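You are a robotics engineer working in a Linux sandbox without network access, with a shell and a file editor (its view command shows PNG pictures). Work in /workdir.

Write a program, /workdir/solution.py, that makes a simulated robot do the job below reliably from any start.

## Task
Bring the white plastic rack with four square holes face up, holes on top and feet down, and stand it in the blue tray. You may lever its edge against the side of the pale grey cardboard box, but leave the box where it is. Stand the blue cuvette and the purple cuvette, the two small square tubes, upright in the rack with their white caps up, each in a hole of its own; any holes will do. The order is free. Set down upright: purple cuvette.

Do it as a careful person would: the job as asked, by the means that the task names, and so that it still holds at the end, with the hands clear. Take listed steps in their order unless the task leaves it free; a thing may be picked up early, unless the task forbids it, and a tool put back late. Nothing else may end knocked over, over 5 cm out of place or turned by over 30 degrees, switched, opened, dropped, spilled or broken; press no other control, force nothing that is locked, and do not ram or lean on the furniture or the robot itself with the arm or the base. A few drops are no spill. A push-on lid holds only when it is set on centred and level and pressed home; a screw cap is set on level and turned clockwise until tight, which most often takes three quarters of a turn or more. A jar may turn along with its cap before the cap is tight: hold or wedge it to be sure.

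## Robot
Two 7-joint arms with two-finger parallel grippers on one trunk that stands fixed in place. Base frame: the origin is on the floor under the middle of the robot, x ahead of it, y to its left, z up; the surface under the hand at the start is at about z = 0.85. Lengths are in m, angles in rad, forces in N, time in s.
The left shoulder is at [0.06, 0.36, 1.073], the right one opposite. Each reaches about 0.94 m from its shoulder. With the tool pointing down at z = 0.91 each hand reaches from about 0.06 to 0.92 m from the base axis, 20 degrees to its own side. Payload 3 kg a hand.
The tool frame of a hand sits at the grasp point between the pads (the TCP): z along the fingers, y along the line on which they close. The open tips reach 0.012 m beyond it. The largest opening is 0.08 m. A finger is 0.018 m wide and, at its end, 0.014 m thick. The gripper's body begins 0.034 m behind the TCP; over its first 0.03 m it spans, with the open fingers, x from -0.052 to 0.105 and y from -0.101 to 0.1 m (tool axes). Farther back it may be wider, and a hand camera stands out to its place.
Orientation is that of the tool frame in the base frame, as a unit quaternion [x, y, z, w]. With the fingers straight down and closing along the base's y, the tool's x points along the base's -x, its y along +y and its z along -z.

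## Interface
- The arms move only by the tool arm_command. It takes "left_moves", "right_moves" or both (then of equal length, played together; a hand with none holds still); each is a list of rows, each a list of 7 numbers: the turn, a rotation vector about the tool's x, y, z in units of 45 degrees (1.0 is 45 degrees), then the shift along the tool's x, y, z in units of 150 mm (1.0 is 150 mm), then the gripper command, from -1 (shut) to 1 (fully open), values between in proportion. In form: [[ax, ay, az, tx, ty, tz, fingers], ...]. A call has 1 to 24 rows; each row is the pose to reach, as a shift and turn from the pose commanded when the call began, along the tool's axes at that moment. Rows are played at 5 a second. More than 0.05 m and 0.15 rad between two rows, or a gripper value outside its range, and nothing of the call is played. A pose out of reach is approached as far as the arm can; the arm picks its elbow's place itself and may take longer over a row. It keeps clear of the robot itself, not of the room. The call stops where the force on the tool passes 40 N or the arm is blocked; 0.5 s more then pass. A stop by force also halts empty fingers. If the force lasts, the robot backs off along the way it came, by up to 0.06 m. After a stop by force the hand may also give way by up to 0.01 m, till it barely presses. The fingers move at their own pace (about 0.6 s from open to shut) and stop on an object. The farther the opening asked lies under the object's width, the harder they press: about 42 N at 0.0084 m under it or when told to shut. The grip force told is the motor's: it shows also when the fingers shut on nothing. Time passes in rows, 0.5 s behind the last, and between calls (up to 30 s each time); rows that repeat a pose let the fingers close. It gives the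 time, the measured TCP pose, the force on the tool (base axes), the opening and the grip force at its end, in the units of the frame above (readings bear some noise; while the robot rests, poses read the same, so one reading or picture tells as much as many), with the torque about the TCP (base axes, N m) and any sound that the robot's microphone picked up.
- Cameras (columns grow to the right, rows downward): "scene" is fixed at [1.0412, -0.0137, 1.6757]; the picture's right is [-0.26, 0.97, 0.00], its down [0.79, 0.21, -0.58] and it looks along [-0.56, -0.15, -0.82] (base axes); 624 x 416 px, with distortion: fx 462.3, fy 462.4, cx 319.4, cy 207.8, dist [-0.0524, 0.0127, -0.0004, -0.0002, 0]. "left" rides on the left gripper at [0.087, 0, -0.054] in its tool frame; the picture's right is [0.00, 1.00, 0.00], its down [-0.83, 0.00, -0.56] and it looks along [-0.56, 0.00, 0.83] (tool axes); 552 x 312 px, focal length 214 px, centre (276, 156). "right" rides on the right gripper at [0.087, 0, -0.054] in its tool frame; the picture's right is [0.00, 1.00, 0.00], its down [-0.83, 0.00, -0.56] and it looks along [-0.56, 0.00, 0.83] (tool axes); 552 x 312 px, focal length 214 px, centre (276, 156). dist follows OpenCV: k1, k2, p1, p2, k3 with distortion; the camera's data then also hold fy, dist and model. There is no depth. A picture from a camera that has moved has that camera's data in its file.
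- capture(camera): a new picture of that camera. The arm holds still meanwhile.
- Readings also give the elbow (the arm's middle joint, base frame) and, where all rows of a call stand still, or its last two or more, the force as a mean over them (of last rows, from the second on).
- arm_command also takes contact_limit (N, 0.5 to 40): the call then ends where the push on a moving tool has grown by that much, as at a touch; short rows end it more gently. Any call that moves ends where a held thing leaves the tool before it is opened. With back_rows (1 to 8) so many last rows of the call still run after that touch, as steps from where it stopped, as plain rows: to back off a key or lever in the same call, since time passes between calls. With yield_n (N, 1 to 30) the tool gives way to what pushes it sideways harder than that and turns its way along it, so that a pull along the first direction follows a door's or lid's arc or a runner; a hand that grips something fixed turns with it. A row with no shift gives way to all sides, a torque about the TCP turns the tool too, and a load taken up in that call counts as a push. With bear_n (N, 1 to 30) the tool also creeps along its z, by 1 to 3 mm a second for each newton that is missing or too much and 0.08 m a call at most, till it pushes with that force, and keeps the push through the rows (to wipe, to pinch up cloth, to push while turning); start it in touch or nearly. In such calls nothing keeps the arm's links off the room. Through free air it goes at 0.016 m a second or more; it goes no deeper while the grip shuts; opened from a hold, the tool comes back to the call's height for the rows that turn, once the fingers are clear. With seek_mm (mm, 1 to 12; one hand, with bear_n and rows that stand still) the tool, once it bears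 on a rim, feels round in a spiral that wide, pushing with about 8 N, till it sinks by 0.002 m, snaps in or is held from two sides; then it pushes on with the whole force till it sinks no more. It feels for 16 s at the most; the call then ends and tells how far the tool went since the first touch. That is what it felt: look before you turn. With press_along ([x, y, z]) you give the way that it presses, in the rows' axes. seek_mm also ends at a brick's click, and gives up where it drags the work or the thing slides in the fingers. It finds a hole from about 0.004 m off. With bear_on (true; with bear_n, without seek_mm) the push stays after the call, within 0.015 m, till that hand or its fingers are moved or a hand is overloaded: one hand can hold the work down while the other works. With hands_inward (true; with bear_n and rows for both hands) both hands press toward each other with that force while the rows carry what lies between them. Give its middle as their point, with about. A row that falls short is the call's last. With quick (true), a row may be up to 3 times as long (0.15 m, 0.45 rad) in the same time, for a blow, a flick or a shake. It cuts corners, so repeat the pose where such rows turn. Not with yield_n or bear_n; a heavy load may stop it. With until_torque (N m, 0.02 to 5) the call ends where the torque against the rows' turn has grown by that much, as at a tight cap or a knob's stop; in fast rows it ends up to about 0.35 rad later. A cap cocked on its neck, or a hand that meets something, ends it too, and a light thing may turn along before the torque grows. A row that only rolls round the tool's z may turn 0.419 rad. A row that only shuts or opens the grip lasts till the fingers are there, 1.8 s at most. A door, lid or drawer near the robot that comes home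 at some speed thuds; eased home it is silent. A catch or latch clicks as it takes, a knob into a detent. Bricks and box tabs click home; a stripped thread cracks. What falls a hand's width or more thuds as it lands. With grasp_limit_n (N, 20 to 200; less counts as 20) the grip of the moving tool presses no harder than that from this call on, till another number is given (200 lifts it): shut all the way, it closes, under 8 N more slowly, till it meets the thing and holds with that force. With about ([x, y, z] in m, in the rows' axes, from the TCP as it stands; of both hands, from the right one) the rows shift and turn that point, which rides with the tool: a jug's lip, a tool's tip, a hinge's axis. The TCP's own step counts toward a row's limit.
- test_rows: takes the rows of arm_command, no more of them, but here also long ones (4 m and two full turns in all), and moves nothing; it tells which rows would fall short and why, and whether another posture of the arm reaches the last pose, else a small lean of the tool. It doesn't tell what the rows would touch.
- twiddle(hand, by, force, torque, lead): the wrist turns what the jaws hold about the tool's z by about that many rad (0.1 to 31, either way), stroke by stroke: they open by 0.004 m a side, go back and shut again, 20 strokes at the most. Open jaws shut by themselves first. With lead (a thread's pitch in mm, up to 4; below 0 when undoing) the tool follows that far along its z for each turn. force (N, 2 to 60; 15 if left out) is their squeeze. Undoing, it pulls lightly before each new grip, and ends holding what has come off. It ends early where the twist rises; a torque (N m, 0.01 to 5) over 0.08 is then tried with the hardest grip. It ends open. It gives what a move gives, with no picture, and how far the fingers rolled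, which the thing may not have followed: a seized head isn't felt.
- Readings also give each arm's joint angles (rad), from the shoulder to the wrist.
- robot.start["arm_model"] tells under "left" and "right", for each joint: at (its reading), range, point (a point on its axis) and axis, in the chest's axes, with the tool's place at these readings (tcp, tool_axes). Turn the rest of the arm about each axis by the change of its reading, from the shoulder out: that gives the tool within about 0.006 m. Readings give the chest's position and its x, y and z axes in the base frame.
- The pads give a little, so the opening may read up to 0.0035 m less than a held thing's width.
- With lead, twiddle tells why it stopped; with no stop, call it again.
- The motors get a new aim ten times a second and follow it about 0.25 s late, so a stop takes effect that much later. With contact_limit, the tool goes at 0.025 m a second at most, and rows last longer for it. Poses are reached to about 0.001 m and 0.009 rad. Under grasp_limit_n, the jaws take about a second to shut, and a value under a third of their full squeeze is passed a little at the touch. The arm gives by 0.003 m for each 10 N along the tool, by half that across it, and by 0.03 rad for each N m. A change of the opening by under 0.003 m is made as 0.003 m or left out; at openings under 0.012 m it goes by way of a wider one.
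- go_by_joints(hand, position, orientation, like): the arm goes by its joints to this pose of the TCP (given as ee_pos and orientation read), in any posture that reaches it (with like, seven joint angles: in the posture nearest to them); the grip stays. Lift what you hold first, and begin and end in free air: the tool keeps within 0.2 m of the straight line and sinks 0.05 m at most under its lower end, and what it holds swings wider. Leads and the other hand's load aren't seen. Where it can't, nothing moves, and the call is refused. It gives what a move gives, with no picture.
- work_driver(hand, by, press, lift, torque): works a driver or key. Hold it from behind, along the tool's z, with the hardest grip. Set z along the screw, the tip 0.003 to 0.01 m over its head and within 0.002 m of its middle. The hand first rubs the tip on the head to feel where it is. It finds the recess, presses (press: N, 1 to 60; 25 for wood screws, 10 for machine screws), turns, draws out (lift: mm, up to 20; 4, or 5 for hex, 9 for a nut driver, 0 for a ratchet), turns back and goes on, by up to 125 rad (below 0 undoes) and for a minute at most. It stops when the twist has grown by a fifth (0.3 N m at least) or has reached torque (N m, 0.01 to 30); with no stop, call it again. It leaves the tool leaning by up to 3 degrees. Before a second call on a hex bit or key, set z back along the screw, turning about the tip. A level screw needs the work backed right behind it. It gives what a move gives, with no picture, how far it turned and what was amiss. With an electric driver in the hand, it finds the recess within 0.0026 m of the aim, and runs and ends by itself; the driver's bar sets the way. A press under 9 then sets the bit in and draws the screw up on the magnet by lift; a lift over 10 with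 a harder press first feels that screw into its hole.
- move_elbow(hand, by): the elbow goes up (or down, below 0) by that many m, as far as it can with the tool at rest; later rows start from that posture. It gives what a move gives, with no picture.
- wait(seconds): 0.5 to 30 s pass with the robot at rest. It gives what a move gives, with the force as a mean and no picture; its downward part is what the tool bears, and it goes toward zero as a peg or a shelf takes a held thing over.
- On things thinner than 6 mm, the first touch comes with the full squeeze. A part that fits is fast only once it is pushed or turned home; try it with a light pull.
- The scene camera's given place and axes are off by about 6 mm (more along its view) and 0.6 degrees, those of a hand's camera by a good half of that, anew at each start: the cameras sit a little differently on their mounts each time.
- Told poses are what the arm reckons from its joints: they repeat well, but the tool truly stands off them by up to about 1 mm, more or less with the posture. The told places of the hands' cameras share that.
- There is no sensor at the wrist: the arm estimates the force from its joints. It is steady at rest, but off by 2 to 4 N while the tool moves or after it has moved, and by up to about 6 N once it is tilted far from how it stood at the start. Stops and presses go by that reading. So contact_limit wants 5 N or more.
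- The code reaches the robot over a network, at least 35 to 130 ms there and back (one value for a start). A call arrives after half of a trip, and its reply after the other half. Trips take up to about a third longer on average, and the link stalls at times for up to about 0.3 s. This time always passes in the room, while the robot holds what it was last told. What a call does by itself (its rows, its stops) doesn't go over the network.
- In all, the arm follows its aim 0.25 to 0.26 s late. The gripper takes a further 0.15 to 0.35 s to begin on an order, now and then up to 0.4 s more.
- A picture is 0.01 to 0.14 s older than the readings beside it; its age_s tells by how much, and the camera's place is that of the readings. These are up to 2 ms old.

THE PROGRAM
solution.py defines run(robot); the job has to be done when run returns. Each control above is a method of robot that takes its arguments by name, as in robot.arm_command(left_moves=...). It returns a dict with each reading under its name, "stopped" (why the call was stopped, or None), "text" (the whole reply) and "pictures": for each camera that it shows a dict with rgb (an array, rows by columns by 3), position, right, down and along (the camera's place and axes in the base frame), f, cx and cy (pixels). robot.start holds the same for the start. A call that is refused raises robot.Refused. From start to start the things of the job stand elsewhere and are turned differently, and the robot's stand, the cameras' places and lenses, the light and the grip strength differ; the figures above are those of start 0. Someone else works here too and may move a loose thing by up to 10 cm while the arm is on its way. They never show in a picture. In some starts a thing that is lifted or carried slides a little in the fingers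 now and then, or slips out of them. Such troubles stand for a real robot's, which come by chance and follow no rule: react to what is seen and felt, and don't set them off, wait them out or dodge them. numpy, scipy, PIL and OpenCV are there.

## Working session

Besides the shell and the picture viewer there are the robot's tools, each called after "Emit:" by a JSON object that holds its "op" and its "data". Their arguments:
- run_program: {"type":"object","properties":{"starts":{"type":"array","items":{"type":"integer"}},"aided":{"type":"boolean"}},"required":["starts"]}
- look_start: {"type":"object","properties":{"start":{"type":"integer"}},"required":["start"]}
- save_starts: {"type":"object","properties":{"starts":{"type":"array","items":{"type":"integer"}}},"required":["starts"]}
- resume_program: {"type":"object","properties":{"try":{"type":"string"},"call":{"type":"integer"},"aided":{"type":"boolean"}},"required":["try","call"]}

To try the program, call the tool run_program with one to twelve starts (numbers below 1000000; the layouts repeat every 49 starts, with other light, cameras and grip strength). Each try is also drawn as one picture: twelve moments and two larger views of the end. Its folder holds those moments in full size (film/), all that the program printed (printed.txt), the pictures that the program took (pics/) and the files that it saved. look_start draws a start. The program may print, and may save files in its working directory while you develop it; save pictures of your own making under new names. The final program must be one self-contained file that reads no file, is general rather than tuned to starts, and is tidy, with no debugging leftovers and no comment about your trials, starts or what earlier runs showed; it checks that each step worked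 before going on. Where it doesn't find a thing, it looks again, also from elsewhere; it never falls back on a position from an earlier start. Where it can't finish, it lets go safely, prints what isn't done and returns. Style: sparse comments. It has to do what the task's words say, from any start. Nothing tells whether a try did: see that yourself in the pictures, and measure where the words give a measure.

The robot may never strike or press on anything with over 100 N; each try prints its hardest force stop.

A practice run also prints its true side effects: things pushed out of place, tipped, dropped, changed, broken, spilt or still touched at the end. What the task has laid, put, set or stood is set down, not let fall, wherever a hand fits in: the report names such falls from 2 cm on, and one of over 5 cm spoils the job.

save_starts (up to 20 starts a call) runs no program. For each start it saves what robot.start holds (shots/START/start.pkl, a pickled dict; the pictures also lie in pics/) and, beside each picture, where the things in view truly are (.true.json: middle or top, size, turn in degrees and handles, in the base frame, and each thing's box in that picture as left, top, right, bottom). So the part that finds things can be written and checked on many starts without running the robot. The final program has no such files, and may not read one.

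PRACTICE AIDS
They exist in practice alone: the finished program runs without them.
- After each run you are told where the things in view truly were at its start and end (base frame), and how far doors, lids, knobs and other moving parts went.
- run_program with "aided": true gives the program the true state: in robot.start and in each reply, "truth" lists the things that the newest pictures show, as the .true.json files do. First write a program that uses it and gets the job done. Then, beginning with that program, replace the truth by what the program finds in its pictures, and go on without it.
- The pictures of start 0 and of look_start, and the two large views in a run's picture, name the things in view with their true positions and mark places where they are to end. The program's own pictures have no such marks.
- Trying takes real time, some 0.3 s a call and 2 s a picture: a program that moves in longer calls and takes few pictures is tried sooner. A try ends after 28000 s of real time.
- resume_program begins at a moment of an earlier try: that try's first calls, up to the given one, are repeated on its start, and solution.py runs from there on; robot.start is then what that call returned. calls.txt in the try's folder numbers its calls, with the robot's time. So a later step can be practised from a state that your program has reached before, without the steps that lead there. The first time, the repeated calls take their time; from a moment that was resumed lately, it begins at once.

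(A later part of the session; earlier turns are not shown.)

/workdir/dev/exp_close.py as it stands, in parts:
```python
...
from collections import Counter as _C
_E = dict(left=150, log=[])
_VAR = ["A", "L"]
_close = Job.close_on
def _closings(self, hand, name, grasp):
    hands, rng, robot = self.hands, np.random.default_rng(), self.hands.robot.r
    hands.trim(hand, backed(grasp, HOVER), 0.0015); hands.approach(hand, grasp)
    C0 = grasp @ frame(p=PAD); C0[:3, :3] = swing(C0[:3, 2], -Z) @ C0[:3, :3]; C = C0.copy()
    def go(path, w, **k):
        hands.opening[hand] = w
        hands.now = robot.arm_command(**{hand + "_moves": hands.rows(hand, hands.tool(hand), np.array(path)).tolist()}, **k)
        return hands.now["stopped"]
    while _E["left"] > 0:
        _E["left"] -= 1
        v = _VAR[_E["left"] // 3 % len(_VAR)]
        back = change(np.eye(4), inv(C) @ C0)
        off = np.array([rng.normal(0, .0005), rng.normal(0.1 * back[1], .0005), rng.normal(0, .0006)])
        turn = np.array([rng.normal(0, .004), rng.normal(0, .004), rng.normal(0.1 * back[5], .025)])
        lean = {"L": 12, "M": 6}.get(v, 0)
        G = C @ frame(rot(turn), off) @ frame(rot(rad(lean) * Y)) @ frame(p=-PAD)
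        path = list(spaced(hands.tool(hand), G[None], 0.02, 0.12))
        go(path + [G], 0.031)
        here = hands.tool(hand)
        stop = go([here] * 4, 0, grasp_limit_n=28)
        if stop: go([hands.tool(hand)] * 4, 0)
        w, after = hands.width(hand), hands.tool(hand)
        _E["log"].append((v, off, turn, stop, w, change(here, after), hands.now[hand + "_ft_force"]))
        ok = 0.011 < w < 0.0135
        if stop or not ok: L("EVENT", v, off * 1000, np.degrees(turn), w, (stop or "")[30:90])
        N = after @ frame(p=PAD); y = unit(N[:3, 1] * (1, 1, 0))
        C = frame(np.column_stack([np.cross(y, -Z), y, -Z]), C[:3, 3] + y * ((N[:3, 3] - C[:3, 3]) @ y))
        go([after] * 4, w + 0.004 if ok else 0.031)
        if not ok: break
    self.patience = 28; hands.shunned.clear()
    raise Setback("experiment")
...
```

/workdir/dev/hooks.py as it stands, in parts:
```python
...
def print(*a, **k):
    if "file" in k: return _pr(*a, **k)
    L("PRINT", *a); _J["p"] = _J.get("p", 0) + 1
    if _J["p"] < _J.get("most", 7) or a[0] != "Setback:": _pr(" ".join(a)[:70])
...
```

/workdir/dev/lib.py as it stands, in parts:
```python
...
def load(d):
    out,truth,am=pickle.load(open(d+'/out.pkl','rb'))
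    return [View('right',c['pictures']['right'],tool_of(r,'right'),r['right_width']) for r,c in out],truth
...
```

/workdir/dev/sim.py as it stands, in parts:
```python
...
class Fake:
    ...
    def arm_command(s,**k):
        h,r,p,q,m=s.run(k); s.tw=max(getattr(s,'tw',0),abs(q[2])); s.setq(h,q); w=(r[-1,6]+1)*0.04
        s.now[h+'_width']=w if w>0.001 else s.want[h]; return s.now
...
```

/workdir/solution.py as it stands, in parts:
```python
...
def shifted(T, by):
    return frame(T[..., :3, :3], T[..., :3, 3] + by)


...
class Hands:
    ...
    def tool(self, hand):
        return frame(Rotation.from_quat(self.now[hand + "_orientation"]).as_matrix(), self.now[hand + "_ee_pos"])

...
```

```bash
cd /workdir && python3 - <<'EOF'
s=open('dev/exp_close.py').read()
s=s.replace('left=150','left=270').replace('_VAR = ["A", "L"]','_VAR = ["S", "K", "U"]')
s=s.replace('''    while _E["left"] > 0:
        _E["left"] -= 1
        v = _VAR[_E["left"] // 3 % len(_VAR)]''','''    for _ in range(min(54, _E["left"])):
        _E["left"] -= 1
        v = _VAR[_E["left"] % len(_VAR)]''')
s=s.replace('''        stop = go([here] * 4, 0, grasp_limit_n=28)
''','''        if v == "S":
            hands.now = robot.arm_command(right_moves=[[0] * 6 + [w / 0.04 - 1] for w in (0.016, 0.016, 0.0122, 0.0122, 0.0122, 0, 0)], grasp_limit_n=28)
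            stop = hands.now["stopped"]
        elif v == "K":
            stop = go([here] * 4, 0, grasp_limit_n=20)
        elif v == "U":
            stop = go([shifted(here, 0.0003 * (i + 1) * Z) for i in range(6)], 0, grasp_limit_n=28)
''')
s=s.replace('''        go([after] * 4, w + 0.004 if ok else 0.031)''','''        go([after] * 2, w + 0.004 if ok else 0.031)''')
s=s.replace('''        here = hands.tool(hand)
''','''        here, t0 = hands.tool(hand), hands.now["t"]
''').replace('hands.now[hand + "_ft_force"]))','hands.now[hand + "_ft_force"], hands.now["t"] - t0))')
open('dev/exp_close.py','w').write(s)
EOF
cat parts/*.py dev/hooks.py dev/exp_close.py > solution.py && python3 -m py_compile solution.py
```

```text
(no output)
```

Emit:
{"op": "run_program", "data": {"starts": [107,110,185,100,101,102,103,104,105,106]}}

```text
start 107: the program ran to its end; ended at 1723 s after 1054 calls; force stops 1, the hardest at 41 N; side effects: none; picture: runs/039_start107/film.png
truly, at the start (base frame, m): cuvette rack middle [0.648, -0.25, 0.923], turned 180.0 degrees; coupon tray top [0.457, -0.044, 0.854], turned 169.0 degrees; blue cuvette middle [0.46, -0.174, 0.856], turned -180.0 degrees; purple cuvette middle [0.48, -0.294, 0.856], turned -180.0 degrees; blue specimen tray middle [0.457, -0.044, 0.858], turned 169.0 degrees; prism spectrometer telescope middle [0.681, 0.24, 1.041], turned to 0.0 degrees (shut 0.0, open 70.0); spectrometer cover middle [0.805, 0.247, 0.997], its own corners [[1.004, 0.501, 0.906], [0.616, 0.335, 0.854], [0.517, 0.065, 0.85], [1.1, 0.165, 0.85]], 42% lying open; box of spare lamps middle [0.75, -0.25, 0.91], turned -90.0 degrees
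truly, at the end (base frame, m): cuvette rack middle [0.456, -0.045, 0.864], turned 169.0 degrees; coupon tray top [0.457, -0.044, 0.854], turned 169.0 degrees; blue cuvette middle [0.469, -0.173, 0.876], turned -62.0 degrees; purple cuvette middle [0.48, -0.294, 0.856], turned -180.0 degrees
truly, parts that move: prism spectrometer telescope turns from 0 (shut) to 70 (open) degrees: 0 at the start, 0 to 0 on the way, 0 at the end; corner counter second cupboard door turns from 0 (shut) to 105 (open) degrees: 0 at the start, 0 to 0 on the way, 0 at the end
Not done: purple, blue
[(('K', '', ''), 89), (('K', 'stop', ''), 1), (('S', '', ''), 90), (('U', '', ''), 87), (('U', '', 'lost'), 3)]

start 110: the program ran to its end; ended at 1694 s after 1068 calls; force stops 5, the hardest at 40 N; side effects: none; picture: runs/039_start110/film.png
truly, at the start (base frame, m): cuvette rack middle [0.694, -0.243, 0.922], turned 180.0 degrees; coupon tray top [0.522, -0.035, 0.854], turned -168.0 degrees; blue cuvette middle [0.51, -0.174, 0.856], turned -180.0 degrees; purple cuvette middle [0.53, -0.294, 0.856], turned -180.0 degrees; prism spectrometer telescope middle [0.731, 0.24, 1.041], turned to 0.0 degrees (shut 0.0, open 70.0); blue specimen tray middle [0.522, -0.035, 0.858], turned -168.0 degrees
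truly, at the end (base frame, m): cuvette rack middle [0.508, -0.038, 0.864], turned -168.0 degrees; coupon tray top [0.522, -0.035, 0.854], turned -168.0 degrees; blue cuvette middle [0.62, -0.256, 0.856], turned 111.0 degrees; purple cuvette middle [0.546, -0.303, 0.876], turned 57.0 degrees
truly, parts that move: prism spectrometer telescope turns from 0 (shut) to 70 (open) degrees: 0 at the start, 0 to 0 on the way, 0 at the end
Not done: purple, blue
[(('K', '', ''), 88), (('K', '', 'lost'), 1), (('K', 'stop', ''), 1), (('S', '', ''), 90), (('U', '', ''), 85), (('U', '', 'lost'), 1), (('U', 'stop', ''), 4)]

start 185: the program ran to its end; ended at 1851 s after 1089 calls; force stops 1, the hardest at 40 N; side effects: none; picture: runs/039_start185/film.png
truly, at the start (base frame, m): cuvette rack middle [0.724, -0.312, 0.86], turned 127.0 degrees; coupon tray top [0.668, -0.06, 0.854], turned 80.0 degrees; blue cuvette middle [0.56, -0.124, 0.856], turned 180.0 degrees; purple cuvette middle [0.58, -0.244, 0.856], turned 180.0 degrees; prism spectrometer telescope middle [0.781, 0.29, 1.041], turned to 0.0 degrees (shut 0.0, open 70.0); blue specimen tray middle [0.668, -0.06, 0.858], turned 80.0 degrees
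truly, at the end (base frame, m): cuvette rack middle [0.654, -0.059, 0.864], turned -100.0 degrees; coupon tray top [0.668, -0.06, 0.854], turned 80.0 degrees; blue cuvette middle [0.592, -0.366, 0.856], turned 63.0 degrees; purple cuvette middle [0.577, -0.248, 0.876], turned 57.0 degrees; cream dust cover middle [0.172, -0.684, 0.919], its own corners [[0.414, -0.49, 0.845], [-0.073, -0.497, 0.839], [-0.038, -0.911, 0.868], [0.379, -0.897, 0.85]], 54% lying open
truly, parts that move: prism spectrometer telescope turns from 0 (shut) to 70 (open) degrees: 0 at the start, 0 to 0 on the way, 0 at the end
Not done: purple, blue
[(('K', '', ''), 87), (('K', '', 'lost'), 2), (('K', 'stop', ''), 1), (('S', '', ''), 90), (('U', '', ''), 90)]

start 100: the program ran to its end; ended at 1685 s after 1005 calls; force stops 0; side effects: none; picture: runs/039_start100/film.png
truly, at the start (base frame, m): cuvette rack middle [0.698, -0.2, 0.923], turned 180.0 degrees; coupon tray top [0.477, 0.014, 0.854], turned 1.0 degrees; blue cuvette middle [0.51, -0.124, 0.856], turned 180.0 degrees; purple cuvette middle [0.53, -0.244, 0.856], turned 180.0 degrees; blue specimen tray middle [0.477, 0.014, 0.858], turned 1.0 degrees; box of spare lamps middle [0.8, -0.2, 0.91], turned -90.0 degrees
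truly, at the end (base frame, m): cuvette rack middle [0.476, 0.014, 0.864], turned -179.0 degrees; coupon tray top [0.477, 0.014, 0.854], turned 1.0 degrees; blue cuvette middle [0.539, -0.143, 0.876], turned 72.0 degrees; purple cuvette middle [0.53, -0.244, 0.856], turned 180.0 degrees
truly, parts that move: prism spectrometer telescope turns from 0 (shut) to 70 (open) degrees: 0 at the start, 0 to 0 on the way, 0 at the end; corner counter second cupboard door turns from 0 (shut) to 105 (open) degrees: 0 at the start, 0 to 0 on the way, 0 at the end
Not done: purple, blue
[(('K', '', ''), 90), (('S', '', ''), 90), (('U', '', ''), 89), (('U', '', 'lost'), 1)]

start 101: the program ran to its end; ended at 1804 s after 1114 calls; force stops 4, the hardest at 44 N; side effects: none; picture: runs/039_start101/film.png
truly, at the start (base frame, m): cuvette rack middle [0.698, -0.2, 0.923], turned 180.0 degrees; coupon tray top [0.555, 0.009, 0.854], turned 175.0 degrees; blue cuvette middle [0.51, -0.124, 0.856], turned -180.0 degrees; purple cuvette middle [0.53, -0.244, 0.856], turned -180.0 degrees; prism spectrometer telescope middle [0.731, 0.29, 1.041], turned to 0.0 degrees (shut 0.0, open 70.0); spectrometer cover middle [0.855, 0.297, 0.997], its own corners [[1.054, 0.551, 0.906], [0.666, 0.385, 0.854], [0.567, 0.115, 0.85], [1.15, 0.215, 0.85]], 42% lying open; blue specimen tray middle [0.555, 0.009, 0.858], turned 175.0 degrees; prism spectrometer middle [0.968, 0.305, 0.99], turned -180.0 degrees; box of spare lamps middle [0.8, -0.2, 0.91], turned -90.0 degrees
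truly, at the end (base frame, m): cuvette rack middle [0.556, 0.009, 0.864], turned 175.0 degrees; coupon tray top [0.555, 0.009, 0.854], turned 175.0 degrees; blue cuvette middle [0.626, -0.165, 0.856], turned 175.0 degrees; purple cuvette middle [0.552, -0.281, 0.876], turned 179.0 degrees
truly, parts that move: prism spectrometer telescope turns from 0 (shut) to 70 (open) degrees: 0 at the start, 0 to 0 on the way, 0 at the end; corner counter second cupboard door turns from 0 (shut) to 105 (open) degrees: 0 at the start, 0 to 0 on the way, 0 at the end
Not done: purple, blue
[(('K', '', ''), 88), (('K', '', 'lost'), 1), (('K', 'stop', ''), 1), (('S', '', ''), 89), (('S', 'stop', ''), 1), (('U', '', ''), 87), (('U', '', 'lost'), 1), (('U', 'stop', ''), 2)]

start 102: the program ran to its end; ended at 1686 s after 1101 calls; force stops 0; side effects: none; picture: runs/039_start102/film.png
truly, at the start (base frame, m): cuvette rack middle [0.698, -0.2, 0.923], turned 180.0 degrees; coupon tray top [0.618, 0.017, 0.854], turned 1.0 degrees; blue cuvette middle [0.51, -0.124, 0.856], turned 180.0 degrees; purple cuvette middle [0.53, -0.244, 0.856], turned 180.0 degrees; prism spectrometer telescope middle [0.731, 0.29, 1.041], turned to 0.0 degrees (shut 0.0, open 70.0); spectrometer cover middle [0.856, 0.297, 0.997], its own corners [[1.055, 0.551, 0.906], [0.666, 0.385, 0.854], [0.567, 0.114, 0.85], [1.15, 0.215, 0.85]], 42% lying open; blue specimen tray middle [0.618, 0.017, 0.858], turned 1.0 degrees; prism spectrometer middle [0.968, 0.305, 0.99], turned 180.0 degrees; box of spare lamps middle [0.8, -0.2, 0.91], turned -90.0 degrees
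truly, at the end (base frame, m): cuvette rack middle [0.619, 0.002, 0.864], turned -179.0 degrees; coupon tray top [0.618, 0.017, 0.854], turned 1.0 degrees; blue cuvette middle [0.598, -0.097, 0.856], turned -52.0 degrees; purple cuvette middle [0.553, -0.252, 0.876], turned -32.0 degrees
truly, parts that move: prism spectrometer telescope turns from 0 (shut) to 70 (open) degrees: 0 at the start, 0 to 0 on the way, 0 at the end; corner counter second cupboard door turns from 0 (shut) to 105 (open) degrees: 0 at the start, 0 to 0 on the way, 0 at the end
Not done: purple, blue
[(('K', '', ''), 88), (('K', '', 'lost'), 2), (('S', '', ''), 89), (('S', '', 'lost'), 1), (('U', '', ''), 89), (('U', '', 'lost'), 1)]

start 103: the program ran to its end; ended at 1671 s after 1018 calls; force stops 1, the hardest at 40 N; side effects: none; picture: runs/039_start103/film.png
truly, at the start (base frame, m): cuvette rack middle [0.694, -0.193, 0.922], turned 180.0 degrees; coupon tray top [0.623, 0.016, 0.854], turned -9.0 degrees; blue cuvette middle [0.51, -0.124, 0.856], turned -180.0 degrees; purple cuvette middle [0.53, -0.244, 0.856], turned -180.0 degrees; prism spectrometer telescope middle [0.731, 0.29, 1.041], turned to 0.0 degrees (shut 0.0, open 70.0); blue specimen tray middle [0.623, 0.016, 0.858], turned -9.0 degrees; spectrometer cover middle [0.855, 0.297, 0.997], its own corners [[1.055, 0.551, 0.906], [0.666, 0.385, 0.854], [0.567, 0.115, 0.85], [1.15, 0.215, 0.85]], 42% lying open
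truly, at the end (base frame, m): cuvette rack middle [0.624, 0.016, 0.864], turned 170.0 degrees; coupon tray top [0.623, 0.016, 0.854], turned -10.0 degrees; blue cuvette middle [0.545, -0.142, 0.876], turned 5.0 degrees; purple cuvette middle [0.53, -0.244, 0.856], turned -180.0 degrees
truly, parts that move: prism spectrometer telescope turns from 0 (shut) to 70 (open) degrees: 0 at the start, 0 to 0 on the way, 0 at the end
Not done: purple, blue
[(('K', '', ''), 90), (('S', '', ''), 89), (('S', '', 'lost'), 1), (('U', '', ''), 89), (('U', 'stop', ''), 1)]

start 104: the program ran to its end; ended at 1639 s after 1027 calls; force stops 0; side effects: none; picture: runs/039_start104/film.png
truly, at the start (base frame, m): cuvette rack middle [0.698, -0.2, 0.923], turned 180.0 degrees; coupon tray top [0.729, 0.003, 0.854], turned 165.0 degrees; blue cuvette middle [0.51, -0.124, 0.856], turned -180.0 degrees; purple cuvette middle [0.53, -0.244, 0.856], turned -180.0 degrees; prism spectrometer telescope middle [0.731, 0.29, 1.041], turned to 0.0 degrees (shut 0.0, open 70.0); spectrometer cover middle [0.855, 0.297, 0.997], its own corners [[1.054, 0.551, 0.906], [0.666, 0.385, 0.854], [0.567, 0.115, 0.85], [1.15, 0.215, 0.85]], 42% lying open; blue specimen tray middle [0.729, 0.003, 0.858], turned 165.0 degrees; prism spectrometer middle [0.968, 0.305, 0.99], turned -180.0 degrees
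truly, at the end (base frame, m): cuvette rack middle [0.729, 0.003, 0.864], turned -15.0 degrees; coupon tray top [0.729, 0.003, 0.854], turned 165.0 degrees; blue cuvette middle [0.55, -0.099, 0.876], turned 91.0 degrees; purple cuvette middle [0.53, -0.244, 0.856], turned -180.0 degrees
truly, parts that move: prism spectrometer telescope turns from 0 (shut) to 70 (open) degrees: 0 at the start, 0 to 0 on the way, 0 at the end
Not done: purple, blue
[(('K', '', ''), 90), (('S', '', ''), 89), (('S', '', 'lost'), 1), (('U', '', ''), 90)]

start 105: the program ran to its end; ended at 1875 s after 1194 calls; force stops 2, the hardest at 40 N; side effects: none; picture: runs/039_start105/film.png
truly, at the start (base frame, m): cuvette rack middle [0.713, -0.318, 0.86], turned 158.0 degrees; coupon tray top [0.609, -0.069, 0.854], turned 90.0 degrees; blue cuvette middle [0.51, -0.124, 0.856], turned -180.0 degrees; purple cuvette middle [0.53, -0.244, 0.856], turned -180.0 degrees; prism spectrometer telescope middle [0.731, 0.29, 1.041], turned to 0.0 degrees (shut 0.0, open 70.0); spectrometer cover middle [0.855, 0.297, 0.997], its own corners [[1.054, 0.551, 0.906], [0.666, 0.385, 0.854], [0.567, 0.115, 0.85], [1.15, 0.215, 0.85]], 42% lying open; blue specimen tray middle [0.609, -0.069, 0.858], turned 90.0 degrees
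truly, at the end (base frame, m): cuvette rack middle [0.594, -0.072, 0.864], turned -90.0 degrees; coupon tray top [0.609, -0.069, 0.854], turned 90.0 degrees; blue cuvette middle [0.601, -0.384, 0.856], turned 64.0 degrees; purple cuvette middle [0.539, -0.269, 0.876], turned 69.0 degrees
truly, parts that move: prism spectrometer telescope turns from 0 (shut) to 70 (open) degrees: 0 at the start, 0 to 0 on the way, 0 at the end; corner counter second cupboard door turns from 0 (shut) to 105 (open) degrees: 0 at the start, 0 to 0 on the way, 0 at the end
Not done: purple, blue
[(('K', '', ''), 88), (('K', '', 'lost'), 2), (('S', '', ''), 88), (('S', '', 'lost'), 2), (('U', '', ''), 87), (('U', '', 'lost'), 1), (('U', 'stop', ''), 2)]

start 106: the program ran to its end; ended at 2123 s after 1334 calls; force stops 2, the hardest at 196 N; side effects: purple cuvette is still touched; blue cuvette was dropped, not set down; picture: runs/039_start106/film.png
truly, at the start (base frame, m): cuvette rack middle [0.698, -0.25, 0.923], turned 180.0 degrees; coupon tray top [0.68, -0.05, 0.854], turned 167.0 degrees; blue cuvette middle [0.51, -0.174, 0.856], turned -180.0 degrees; purple cuvette middle [0.53, -0.294, 0.856], turned -180.0 degrees; prism spectrometer telescope middle [0.731, 0.24, 1.041], turned to 0.0 degrees (shut 0.0, open 70.0); blue specimen tray middle [0.68, -0.05, 0.858], turned 167.0 degrees
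truly, at the end (base frame, m): cuvette rack middle [0.68, -0.051, 0.864], turned -14.0 degrees; coupon tray top [0.68, -0.05, 0.854], turned 167.0 degrees; blue cuvette middle [0.505, -0.43, 0.856], turned -56.0 degrees; purple cuvette middle [0.38, -0.45, 1.217], turned 6.0 degrees
truly, parts that move: prism spectrometer telescope turns from 0 (shut) to 70 (open) degrees: 0 at the start, 0 to 0 on the way, 0 at the end; corner counter second cupboard door turns from 0 (shut) to 105 (open) degrees: 0 at the start, 0 to 0 on the way, 0 at the end
Not done: purple, blue
[(('K', '', ''), 89), (('K', '', 'lost'), 1), (('S', '', ''), 86), (('S', '', 'lost'), 2), (('S', 'stop', ''), 2), (('U', '', ''), 88), (('U', '', 'lost'), 2)]
```

```bash
cd /workdir && cp dev/final_v2.py solution.py && md5sum solution.py && python3 -c "
import pickle,glob,numpy as np
from collections import Counter
L=[l for f in sorted(glob.glob('runs/039_*/closings.pkl')) for l in pickle.load(open(f,'rb'))]
print(sorted(Counter((l[0],'force' if l[3] and 'limit' in l[3] else 'left' if l[3] else '', '' if .011<l[4]<.0135 else 'lost') for l in L).items()))
for v in 'SKU': print(v,np.median([l[7] for l in L if l[0]==v]))
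"; grep -h EVENT runs/039_*/log.txt | cut -c1-130; echo; grep -n "EVENT\|PRINT\|stops so far.*stopped\|seek \(blue\|purple\)" runs/039_start106/log.txt | cut -c1-260
```

```text
c31869d52e3e2b1dcf3d91604e88e616  solution.py
[(('K', '', ''), 887), (('K', '', 'lost'), 9), (('K', 'force', ''), 4), (('S', '', ''), 890), (('S', '', 'lost'), 7), (('S', 'force', ''), 3), (('U', '', ''), 881), (('U', '', 'lost'), 10), (('U', 'force', ''), 9)]
S 2.7000000000000455
K 2.2000000000000455
U 2.2000000000000455
 463.6 c089 EVENT U [ 0.8  0.1 -0.1] [-0.6 -0.1  1. ] 0.0 
 267.8 c074 EVENT U [-0.3  0.   0.1] [-0.1  0.2 -0.8] 0.012  the force on the tool passed its limit at 40 N (the reading
 850.5 c110 EVENT K [-0.6  0.2 -0.2] [ 0.3  0.2 -0.6] 0.0 
 974.2 c177 EVENT K [-0.  -0.   0.5] [ 0.4 -0.2  2.6] 0.012  the force on the tool passed its limit at 40 N (the reading
1105.4 c177 EVENT U [ 0.3  0.4 -0. ] [ 0.3  0.1 -0. ] 0.0 
1340.7 c241 EVENT S [ 0.2  0.1 -0.2] [-0.2  0.2  1.5] 0.012  the force on the tool passed its limit at 44 N (the reading
1555.5 c283 EVENT U [-0.1 -0.4 -0.2] [ 0.1  0.1 -1.6] 0.0122  the force on the tool passed its limit at 40 N (the reading
 182.0 c075 EVENT U [ 0.9 -0.2  0.6] [-0.3  0.   0.4] 0.0 
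 322.9 c119 EVENT S [-0.3 -1.4  0.5] [-0.1  0.  -0.1] 0.0169 
 741.0 c177 EVENT K [-0.2 -0.7 -0.3] [ 0.1  0.3 -1.9] 0.0146 
 890.0 c195 EVENT K [ 0.5  0.6 -0.4] [-0.4 -0.   1.8] 0.0 
 153.4 c078 EVENT S [-0.4  0.2 -0.6] [-0.4 -0.1 -2.9] 0.0161 
 347.6 c093 EVENT U [0.8 0.3 0.2] [-0.2 -0.   1.1] 0.0132  the force on the tool passed its limit at 40 N (the reading
1224.2 c134 EVENT S [-0.4 -0.4 -0.4] [ 0.4  0.  -4. ] 0.0 
 265.1 c106 EVENT K [ 0.1 -0.5 -0. ] [0.2 0.2 1.1] 0.0 
 723.4 c200 EVENT U [ 0.5 -0.7 -0.1] [ 0.1 -0.2 -1.8] 0.012  the force on the tool passed its limit at 40 N (the reading
1119.4 c217 EVENT S [ 0.1 -0.6  0.6] [-0.2 -0.2 -1.2] 0.0155 
1206.7 c254 EVENT U [ 0.  -0.1  1. ] [-0.2  0.1 -1.9] 0.012  the force on the tool passed its limit at 40 N (the reading
1247.5 c254 EVENT S [ 1.4 -0.9 -0.5] [-0.3  0.4  3.4] 0.0 
1360.2 c294 EVENT K [ 0.5  0.3 -0.5] [ 0.3  0.3 -1.3] 0.0 
1720.4 c347 EVENT U [-0.1  0.  -0.4] [ 0.1  0.2 -3.3] 0.0163 
 780.8 c269 EVENT S [ 0.7 -0.6  0.2] [ 0.1  0.  -0.6] 0.0 
1458.5 c345 EVENT S [0.3 1.  0.6] [-0.6 -0.1 -0.9] 0.0119  the force on the tool passed its limit at 196 N (the readin
1463.8 c345 EVENT U [ 0.1 -0.3 -0.3] [-0.   0.2  0.4] 0.0 
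1515.4 c362 EVENT U [ 0.7  1.5 -0. ] [ 0.4  0.2 -1.2] 0.0109 
1713.1 c377 EVENT S [-0.4 -0.2  0.9] [-0.4 -0.   0.8] 0.0119  the force on the tool passed its limit at 40 N (the reading
1759.4 c377 EVENT S [-0.1  0.3  1. ] [-0.2 -0.4 -0.4] 0.0 
1842.0 c415 EVENT K [-0.2 -0.7  0. ] [ 0.3 -0.   2.1] 0.0 
 181.5 c078 EVENT U [0.4 0.2 0.9] [-0.2 -0.2 -0.8] 0.0 
 548.7 c139 EVENT K [-0.7  0.5  0.6] [0.  0.2 1.2] 0.0119  the force on the tool passed its limit at 41 N (the reading
1162.6 c170 EVENT U [ 0.3  0.2 -0.5] [ 0.3 -0.2 -0.7] 0.0 
1434.4 c209 EVENT U [0.3 1.  0. ] [ 0.1  0.1 -1.9] 0.0 
 157.1 c082 EVENT U [-0.4 -0.7  0.2] [ 0.  -0.   0.9] 0.012  the force on the tool passed its limit at 40 N (the reading
 809.3 c117 EVENT U [-0.3 -0.4  0.8] [ 0.7 -0.1  1.2] 0.0117  the force on the tool passed its limit at 40 N (the reading
1048.8 c134 EVENT K [-0.1  0.3  0.3] [-0.1  0.3  2.7] 0.012  the force on the tool passed its limit at 40 N (the reading
1058.9 c134 EVENT U [0.4 0.3 0.7] [-0.2 -0.1 -2.4] 0.012  the force on the tool passed its limit at 40 N (the reading
1154.0 c134 EVENT K [0.  0.  0.5] [-0.4  0.5 -3.3] 0.0 
1244.8 c174 EVENT U [ 0.1 -0.2  0.4] [0.1 0.5 0.3] 0.012  the force on the tool passed its limit at 40 N (the reading
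1259.8 c174 EVENT U [-0.5  0.  -0.4] [-0.1 -0.4  2.1] 0.0 
 492.9 c125 EVENT K [-0.2  0.6 -0. ] [-0.4 -0.   0.9] 0.0 
 946.9 c187 EVENT K [-0.1  0.3 -0.1] [-0.1  0.4  1.2] 0.0 
1375.7 c242 EVENT K [-0.  -0.6  1.2] [ 0.1 -0.1 -1.3] 0.012  the force on the tool passed its limit at 40 N (the reading

4:  18.0 c016 seek purple 4v (530.3 -294.8 856.2|x -0.02 1.00 0.00 z 0.00 -0.00 1.00) q0.94/232 
5:  18.0 c016 seek blue 4v (510.1 -174.8 856.3|x -0.01 1.00 0.00 z -0.00 -0.00 1.00) q0.88/232 [1.0s]
23:  74.8 c050 seek purple 1v (729.8 -63.0 882.3|x 0.00 0.00 1.00 z 0.97 -0.23 -0.00) q0.00/0 
25:  74.8 c050 seek blue 1v (657.0 -113.9 857.0|x 0.98 -0.15 0.11 z -0.19 -0.78 0.60) q0.22/5 
26:  74.8 c050 PRINT Setback: the blue is not seen where it was
27:  92.5 c063 seek blue 3v (523.1 -97.8 856.3|x 0.01 1.00 0.00 z 0.00 -0.00 1.00) q0.96/180 
46: 448.3 c102 PRINT Setback: experiment
47: 460.9 c114 seek blue 3v (680.1 -30.8 873.7|x 0.12 -0.99 0.06 z -0.98 -0.10 0.18) q0.44/66 
49: 476.6 c127 seek blue 4v (374.9 119.8 860.7|x 0.68 -0.74 -0.03 z -0.69 -0.65 0.33) q0.34/87 [1.2s]
52: 503.1 c147 seek blue 5v (641.7 27.1 859.1|x -0.77 0.51 -0.38 z 0.14 0.72 0.68) q0.38/191 [1.4s]
54: 521.3 c160 seek blue 4v (761.0 -36.1 870.2|x -0.76 -0.65 -0.05 z -0.40 0.41 0.82) q0.45/142 [1.1s]
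58: 530.9 c166 seek blue 2v (505.5 -431.2 856.4|x -0.56 0.83 0.00 z 0.00 -0.00 1.00) q0.92/60 
62: 540.1 c170 seek purple 1v (530.2 -296.1 852.4|x -0.02 0.99 0.13 z 0.03 -0.12 0.99) q0.73/52 
65: 548.5 c175 PRINT Setback: the purple has left the fingers
66: 565.2 c188 seek purple 3v (522.4 -288.3 856.3|x -0.23 0.97 0.00 z 0.00 -0.00 1.00) q0.89/180 
71: 582.2 c195 seek purple 1v (520.5 -281.2 855.7|x -0.23 0.94 0.24 z 0.97 0.22 0.08) q0.82/52 
77: 603.3 c205 PRINT Setback: the purple has left the fingers
78: 616.9 c217 seek purple 3v (489.1 -257.1 856.3|x -0.93 0.37 0.00 z 0.00 -0.00 1.00) q0.91/180 
87: 633.9 c228 PRINT Setback: the purple has left the fingers
88: 642.9 c238 seek purple 3v (448.2 -239.1 856.3|x -0.83 0.56 0.00 z 0.00 -0.00 1.00) q0.89/172 
106: 780.8 c269 EVENT S [ 0.7 -0.6  0.2] [ 0.1  0.  -0.6] 0.0 
107: 782.4 c269 PRINT Setback: experiment
108: 792.7 c280 seek purple 3v (487.2 -257.3 856.2|x -1.00 0.06 0.00 z 0.00 -0.00 1.00) q0.90/172 
112: 798.2 c283 seek purple 1v (727.8 -59.3 879.9|x -0.00 -0.00 1.00 z 0.97 -0.23 0.00) q0.00/38 
127:1113.5 c310 PRINT Setback: experiment
132:1411.6 c329 PRINT Setback: experiment
137:1458.5 c345 EVENT S [0.3 1.  0.6] [-0.6 -0.1 -0.9] 0.0119  the force on the tool passed its limit at 196 N (the readin
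138:1463.8 c345 EVENT U [ 0.1 -0.3 -0.3] [-0.   0.2  0.4] 0.0 
139:1465.3 c345 PRINT Setback: experiment
145:1474.9 c356 seek purple 3v (537.0 -231.7 876.0|x -0.00 0.00 1.00 z 0.83 0.56 0.00) q0.92/180 
153:1515.4 c362 EVENT U [ 0.7  1.5 -0. ] [ 0.4  0.2 -1.2] 0.0109 
154:1516.8 c362 PRINT Setback: experiment
160:1527.3 c373 seek purple 3v (531.8 -223.7 875.9|x -0.00 -0.00 1.00 z -0.91 -0.42 -0.00) q0.94/172 
166:1713.1 c377 EVENT S [-0.4 -0.2  0.9] [-0.4 -0.   0.8] 0.0119  the force on the tool passed its limit at 40 N (the reading
167:1759.4 c377 EVENT S [-0.1  0.3  1. ] [-0.2 -0.4 -0.4] 0.0 
168:1760.8 c377 PRINT Setback: experiment
174:1772.3 c388 seek purple 3v (466.5 -183.7 856.3|x -0.47 0.88 0.00 z 0.00 -0.00 1.00) q0.93/180 
192:1795.6 c405    arm_command right {'contact_limit': 6} z0.8969 e1.36 w0.0122 28.4 [-2.9, 0.2, -0.2] ['stops so far: 2, the hardest at 196 N', "stopped in row 23 (right hand): the force on the tool changed by as much as was asked; the commanded pose now lies
204:1842.0 c415 EVENT K [-0.2 -0.7  0. ] [ 0.3 -0.   2.1] 0.0 
205:1843.4 c415 PRINT Setback: experiment
211:1853.7 c426 seek purple 3v (551.3 -173.6 856.3|x 0.47 0.88 0.00 z -0.00 -0.00 1.00) q0.93/172 
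227:1873.3 c441    arm_command right {'contact_limit': 6} z0.8971 e1.36 w0.0122 27.8 [-2.0, 1.8, -0.6] ['stops so far: 2, the hardest at 196 N', "stopped in row 22 (right hand): the force on the tool changed by as much as was asked; the commanded pose now lies
241:2034.1 c453 PRINT Setback: experiment
248:2047.6 c465 seek purple 3v (730.1 -62.2 882.4|x 0.01 -0.01 1.00 z 0.97 -0.23 -0.01) q0.00/102 
256:2063.7 c479 seek purple 4v (915.4 -167.7 873.5|x 0.35 -0.22 0.91 z -0.89 0.21 0.40) q0.27/39 
266:2087.5 c497 seek purple 5v (731.3 -66.9 879.9|x 0.00 0.00 1.00 z 0.96 -0.27 -0.00) q0.00/192 
273:2104.9 c510 seek purple 4v (280.4 30.2 850.5|x 0.11 0.84 -0.54 z 0.45 0.44 0.78) q0.31/81 
279:2112.8 c516 seek purple 2v (731.1 -62.7 880.0|x 0.00 0.00 1.00 z 0.97 -0.23 -0.00) q0.00/34 
284:2117.1 c519 PRINT Setback: over
287:2123.1 c522 PRINT Not done: purple, blue
```

View /workdir/runs/039_start106/film.png

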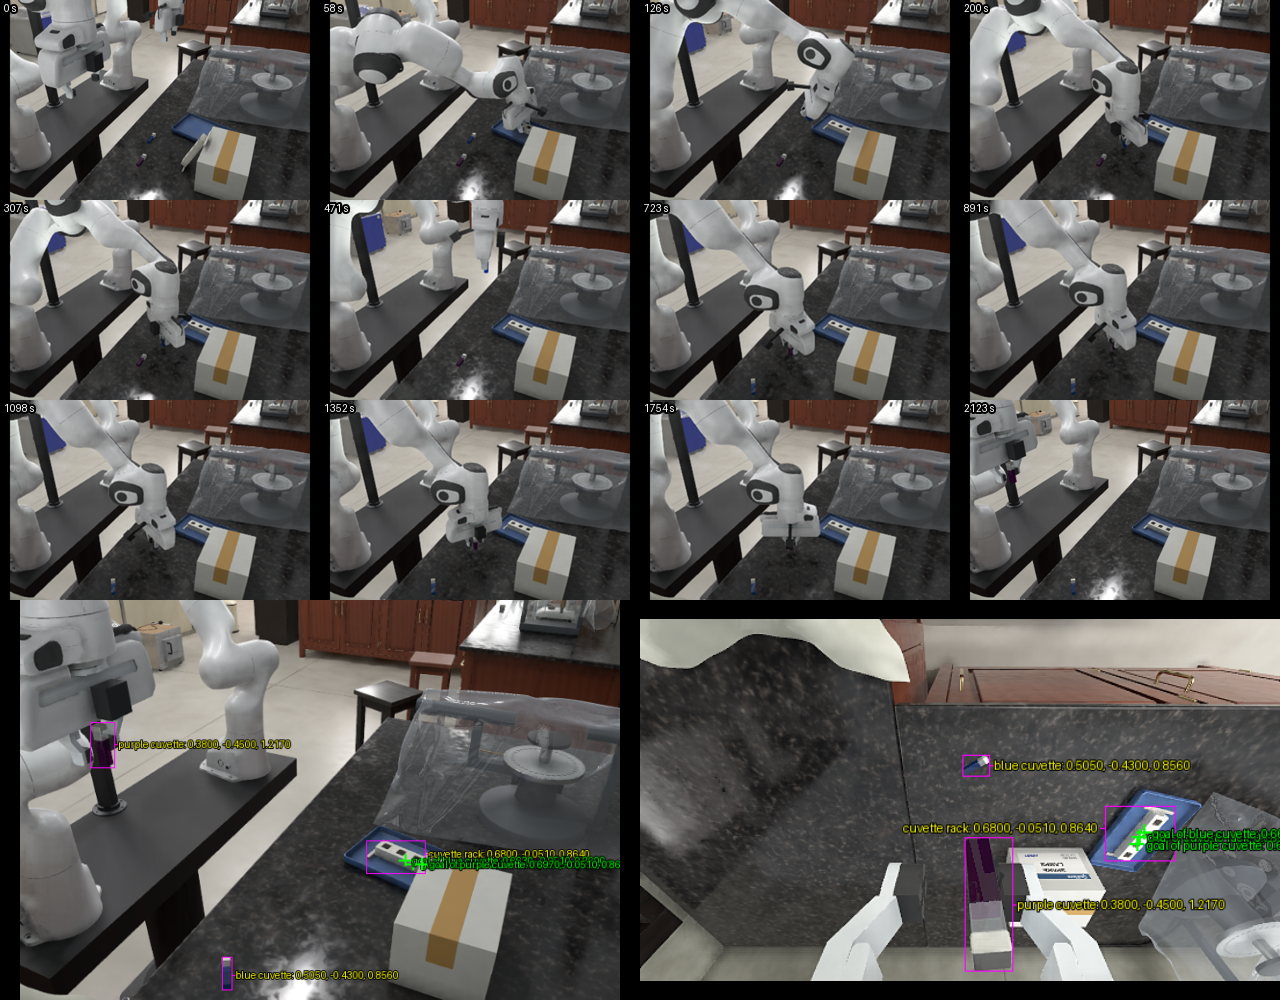

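```bash
cd /workdir && cp dev/final_v2.py solution.py && md5sum solution.py && grep -c "experiment\|pickle\|open(" solution.py
```

```text
c31869d52e3e2b1dcf3d91604e88e616  solution.py
0
```

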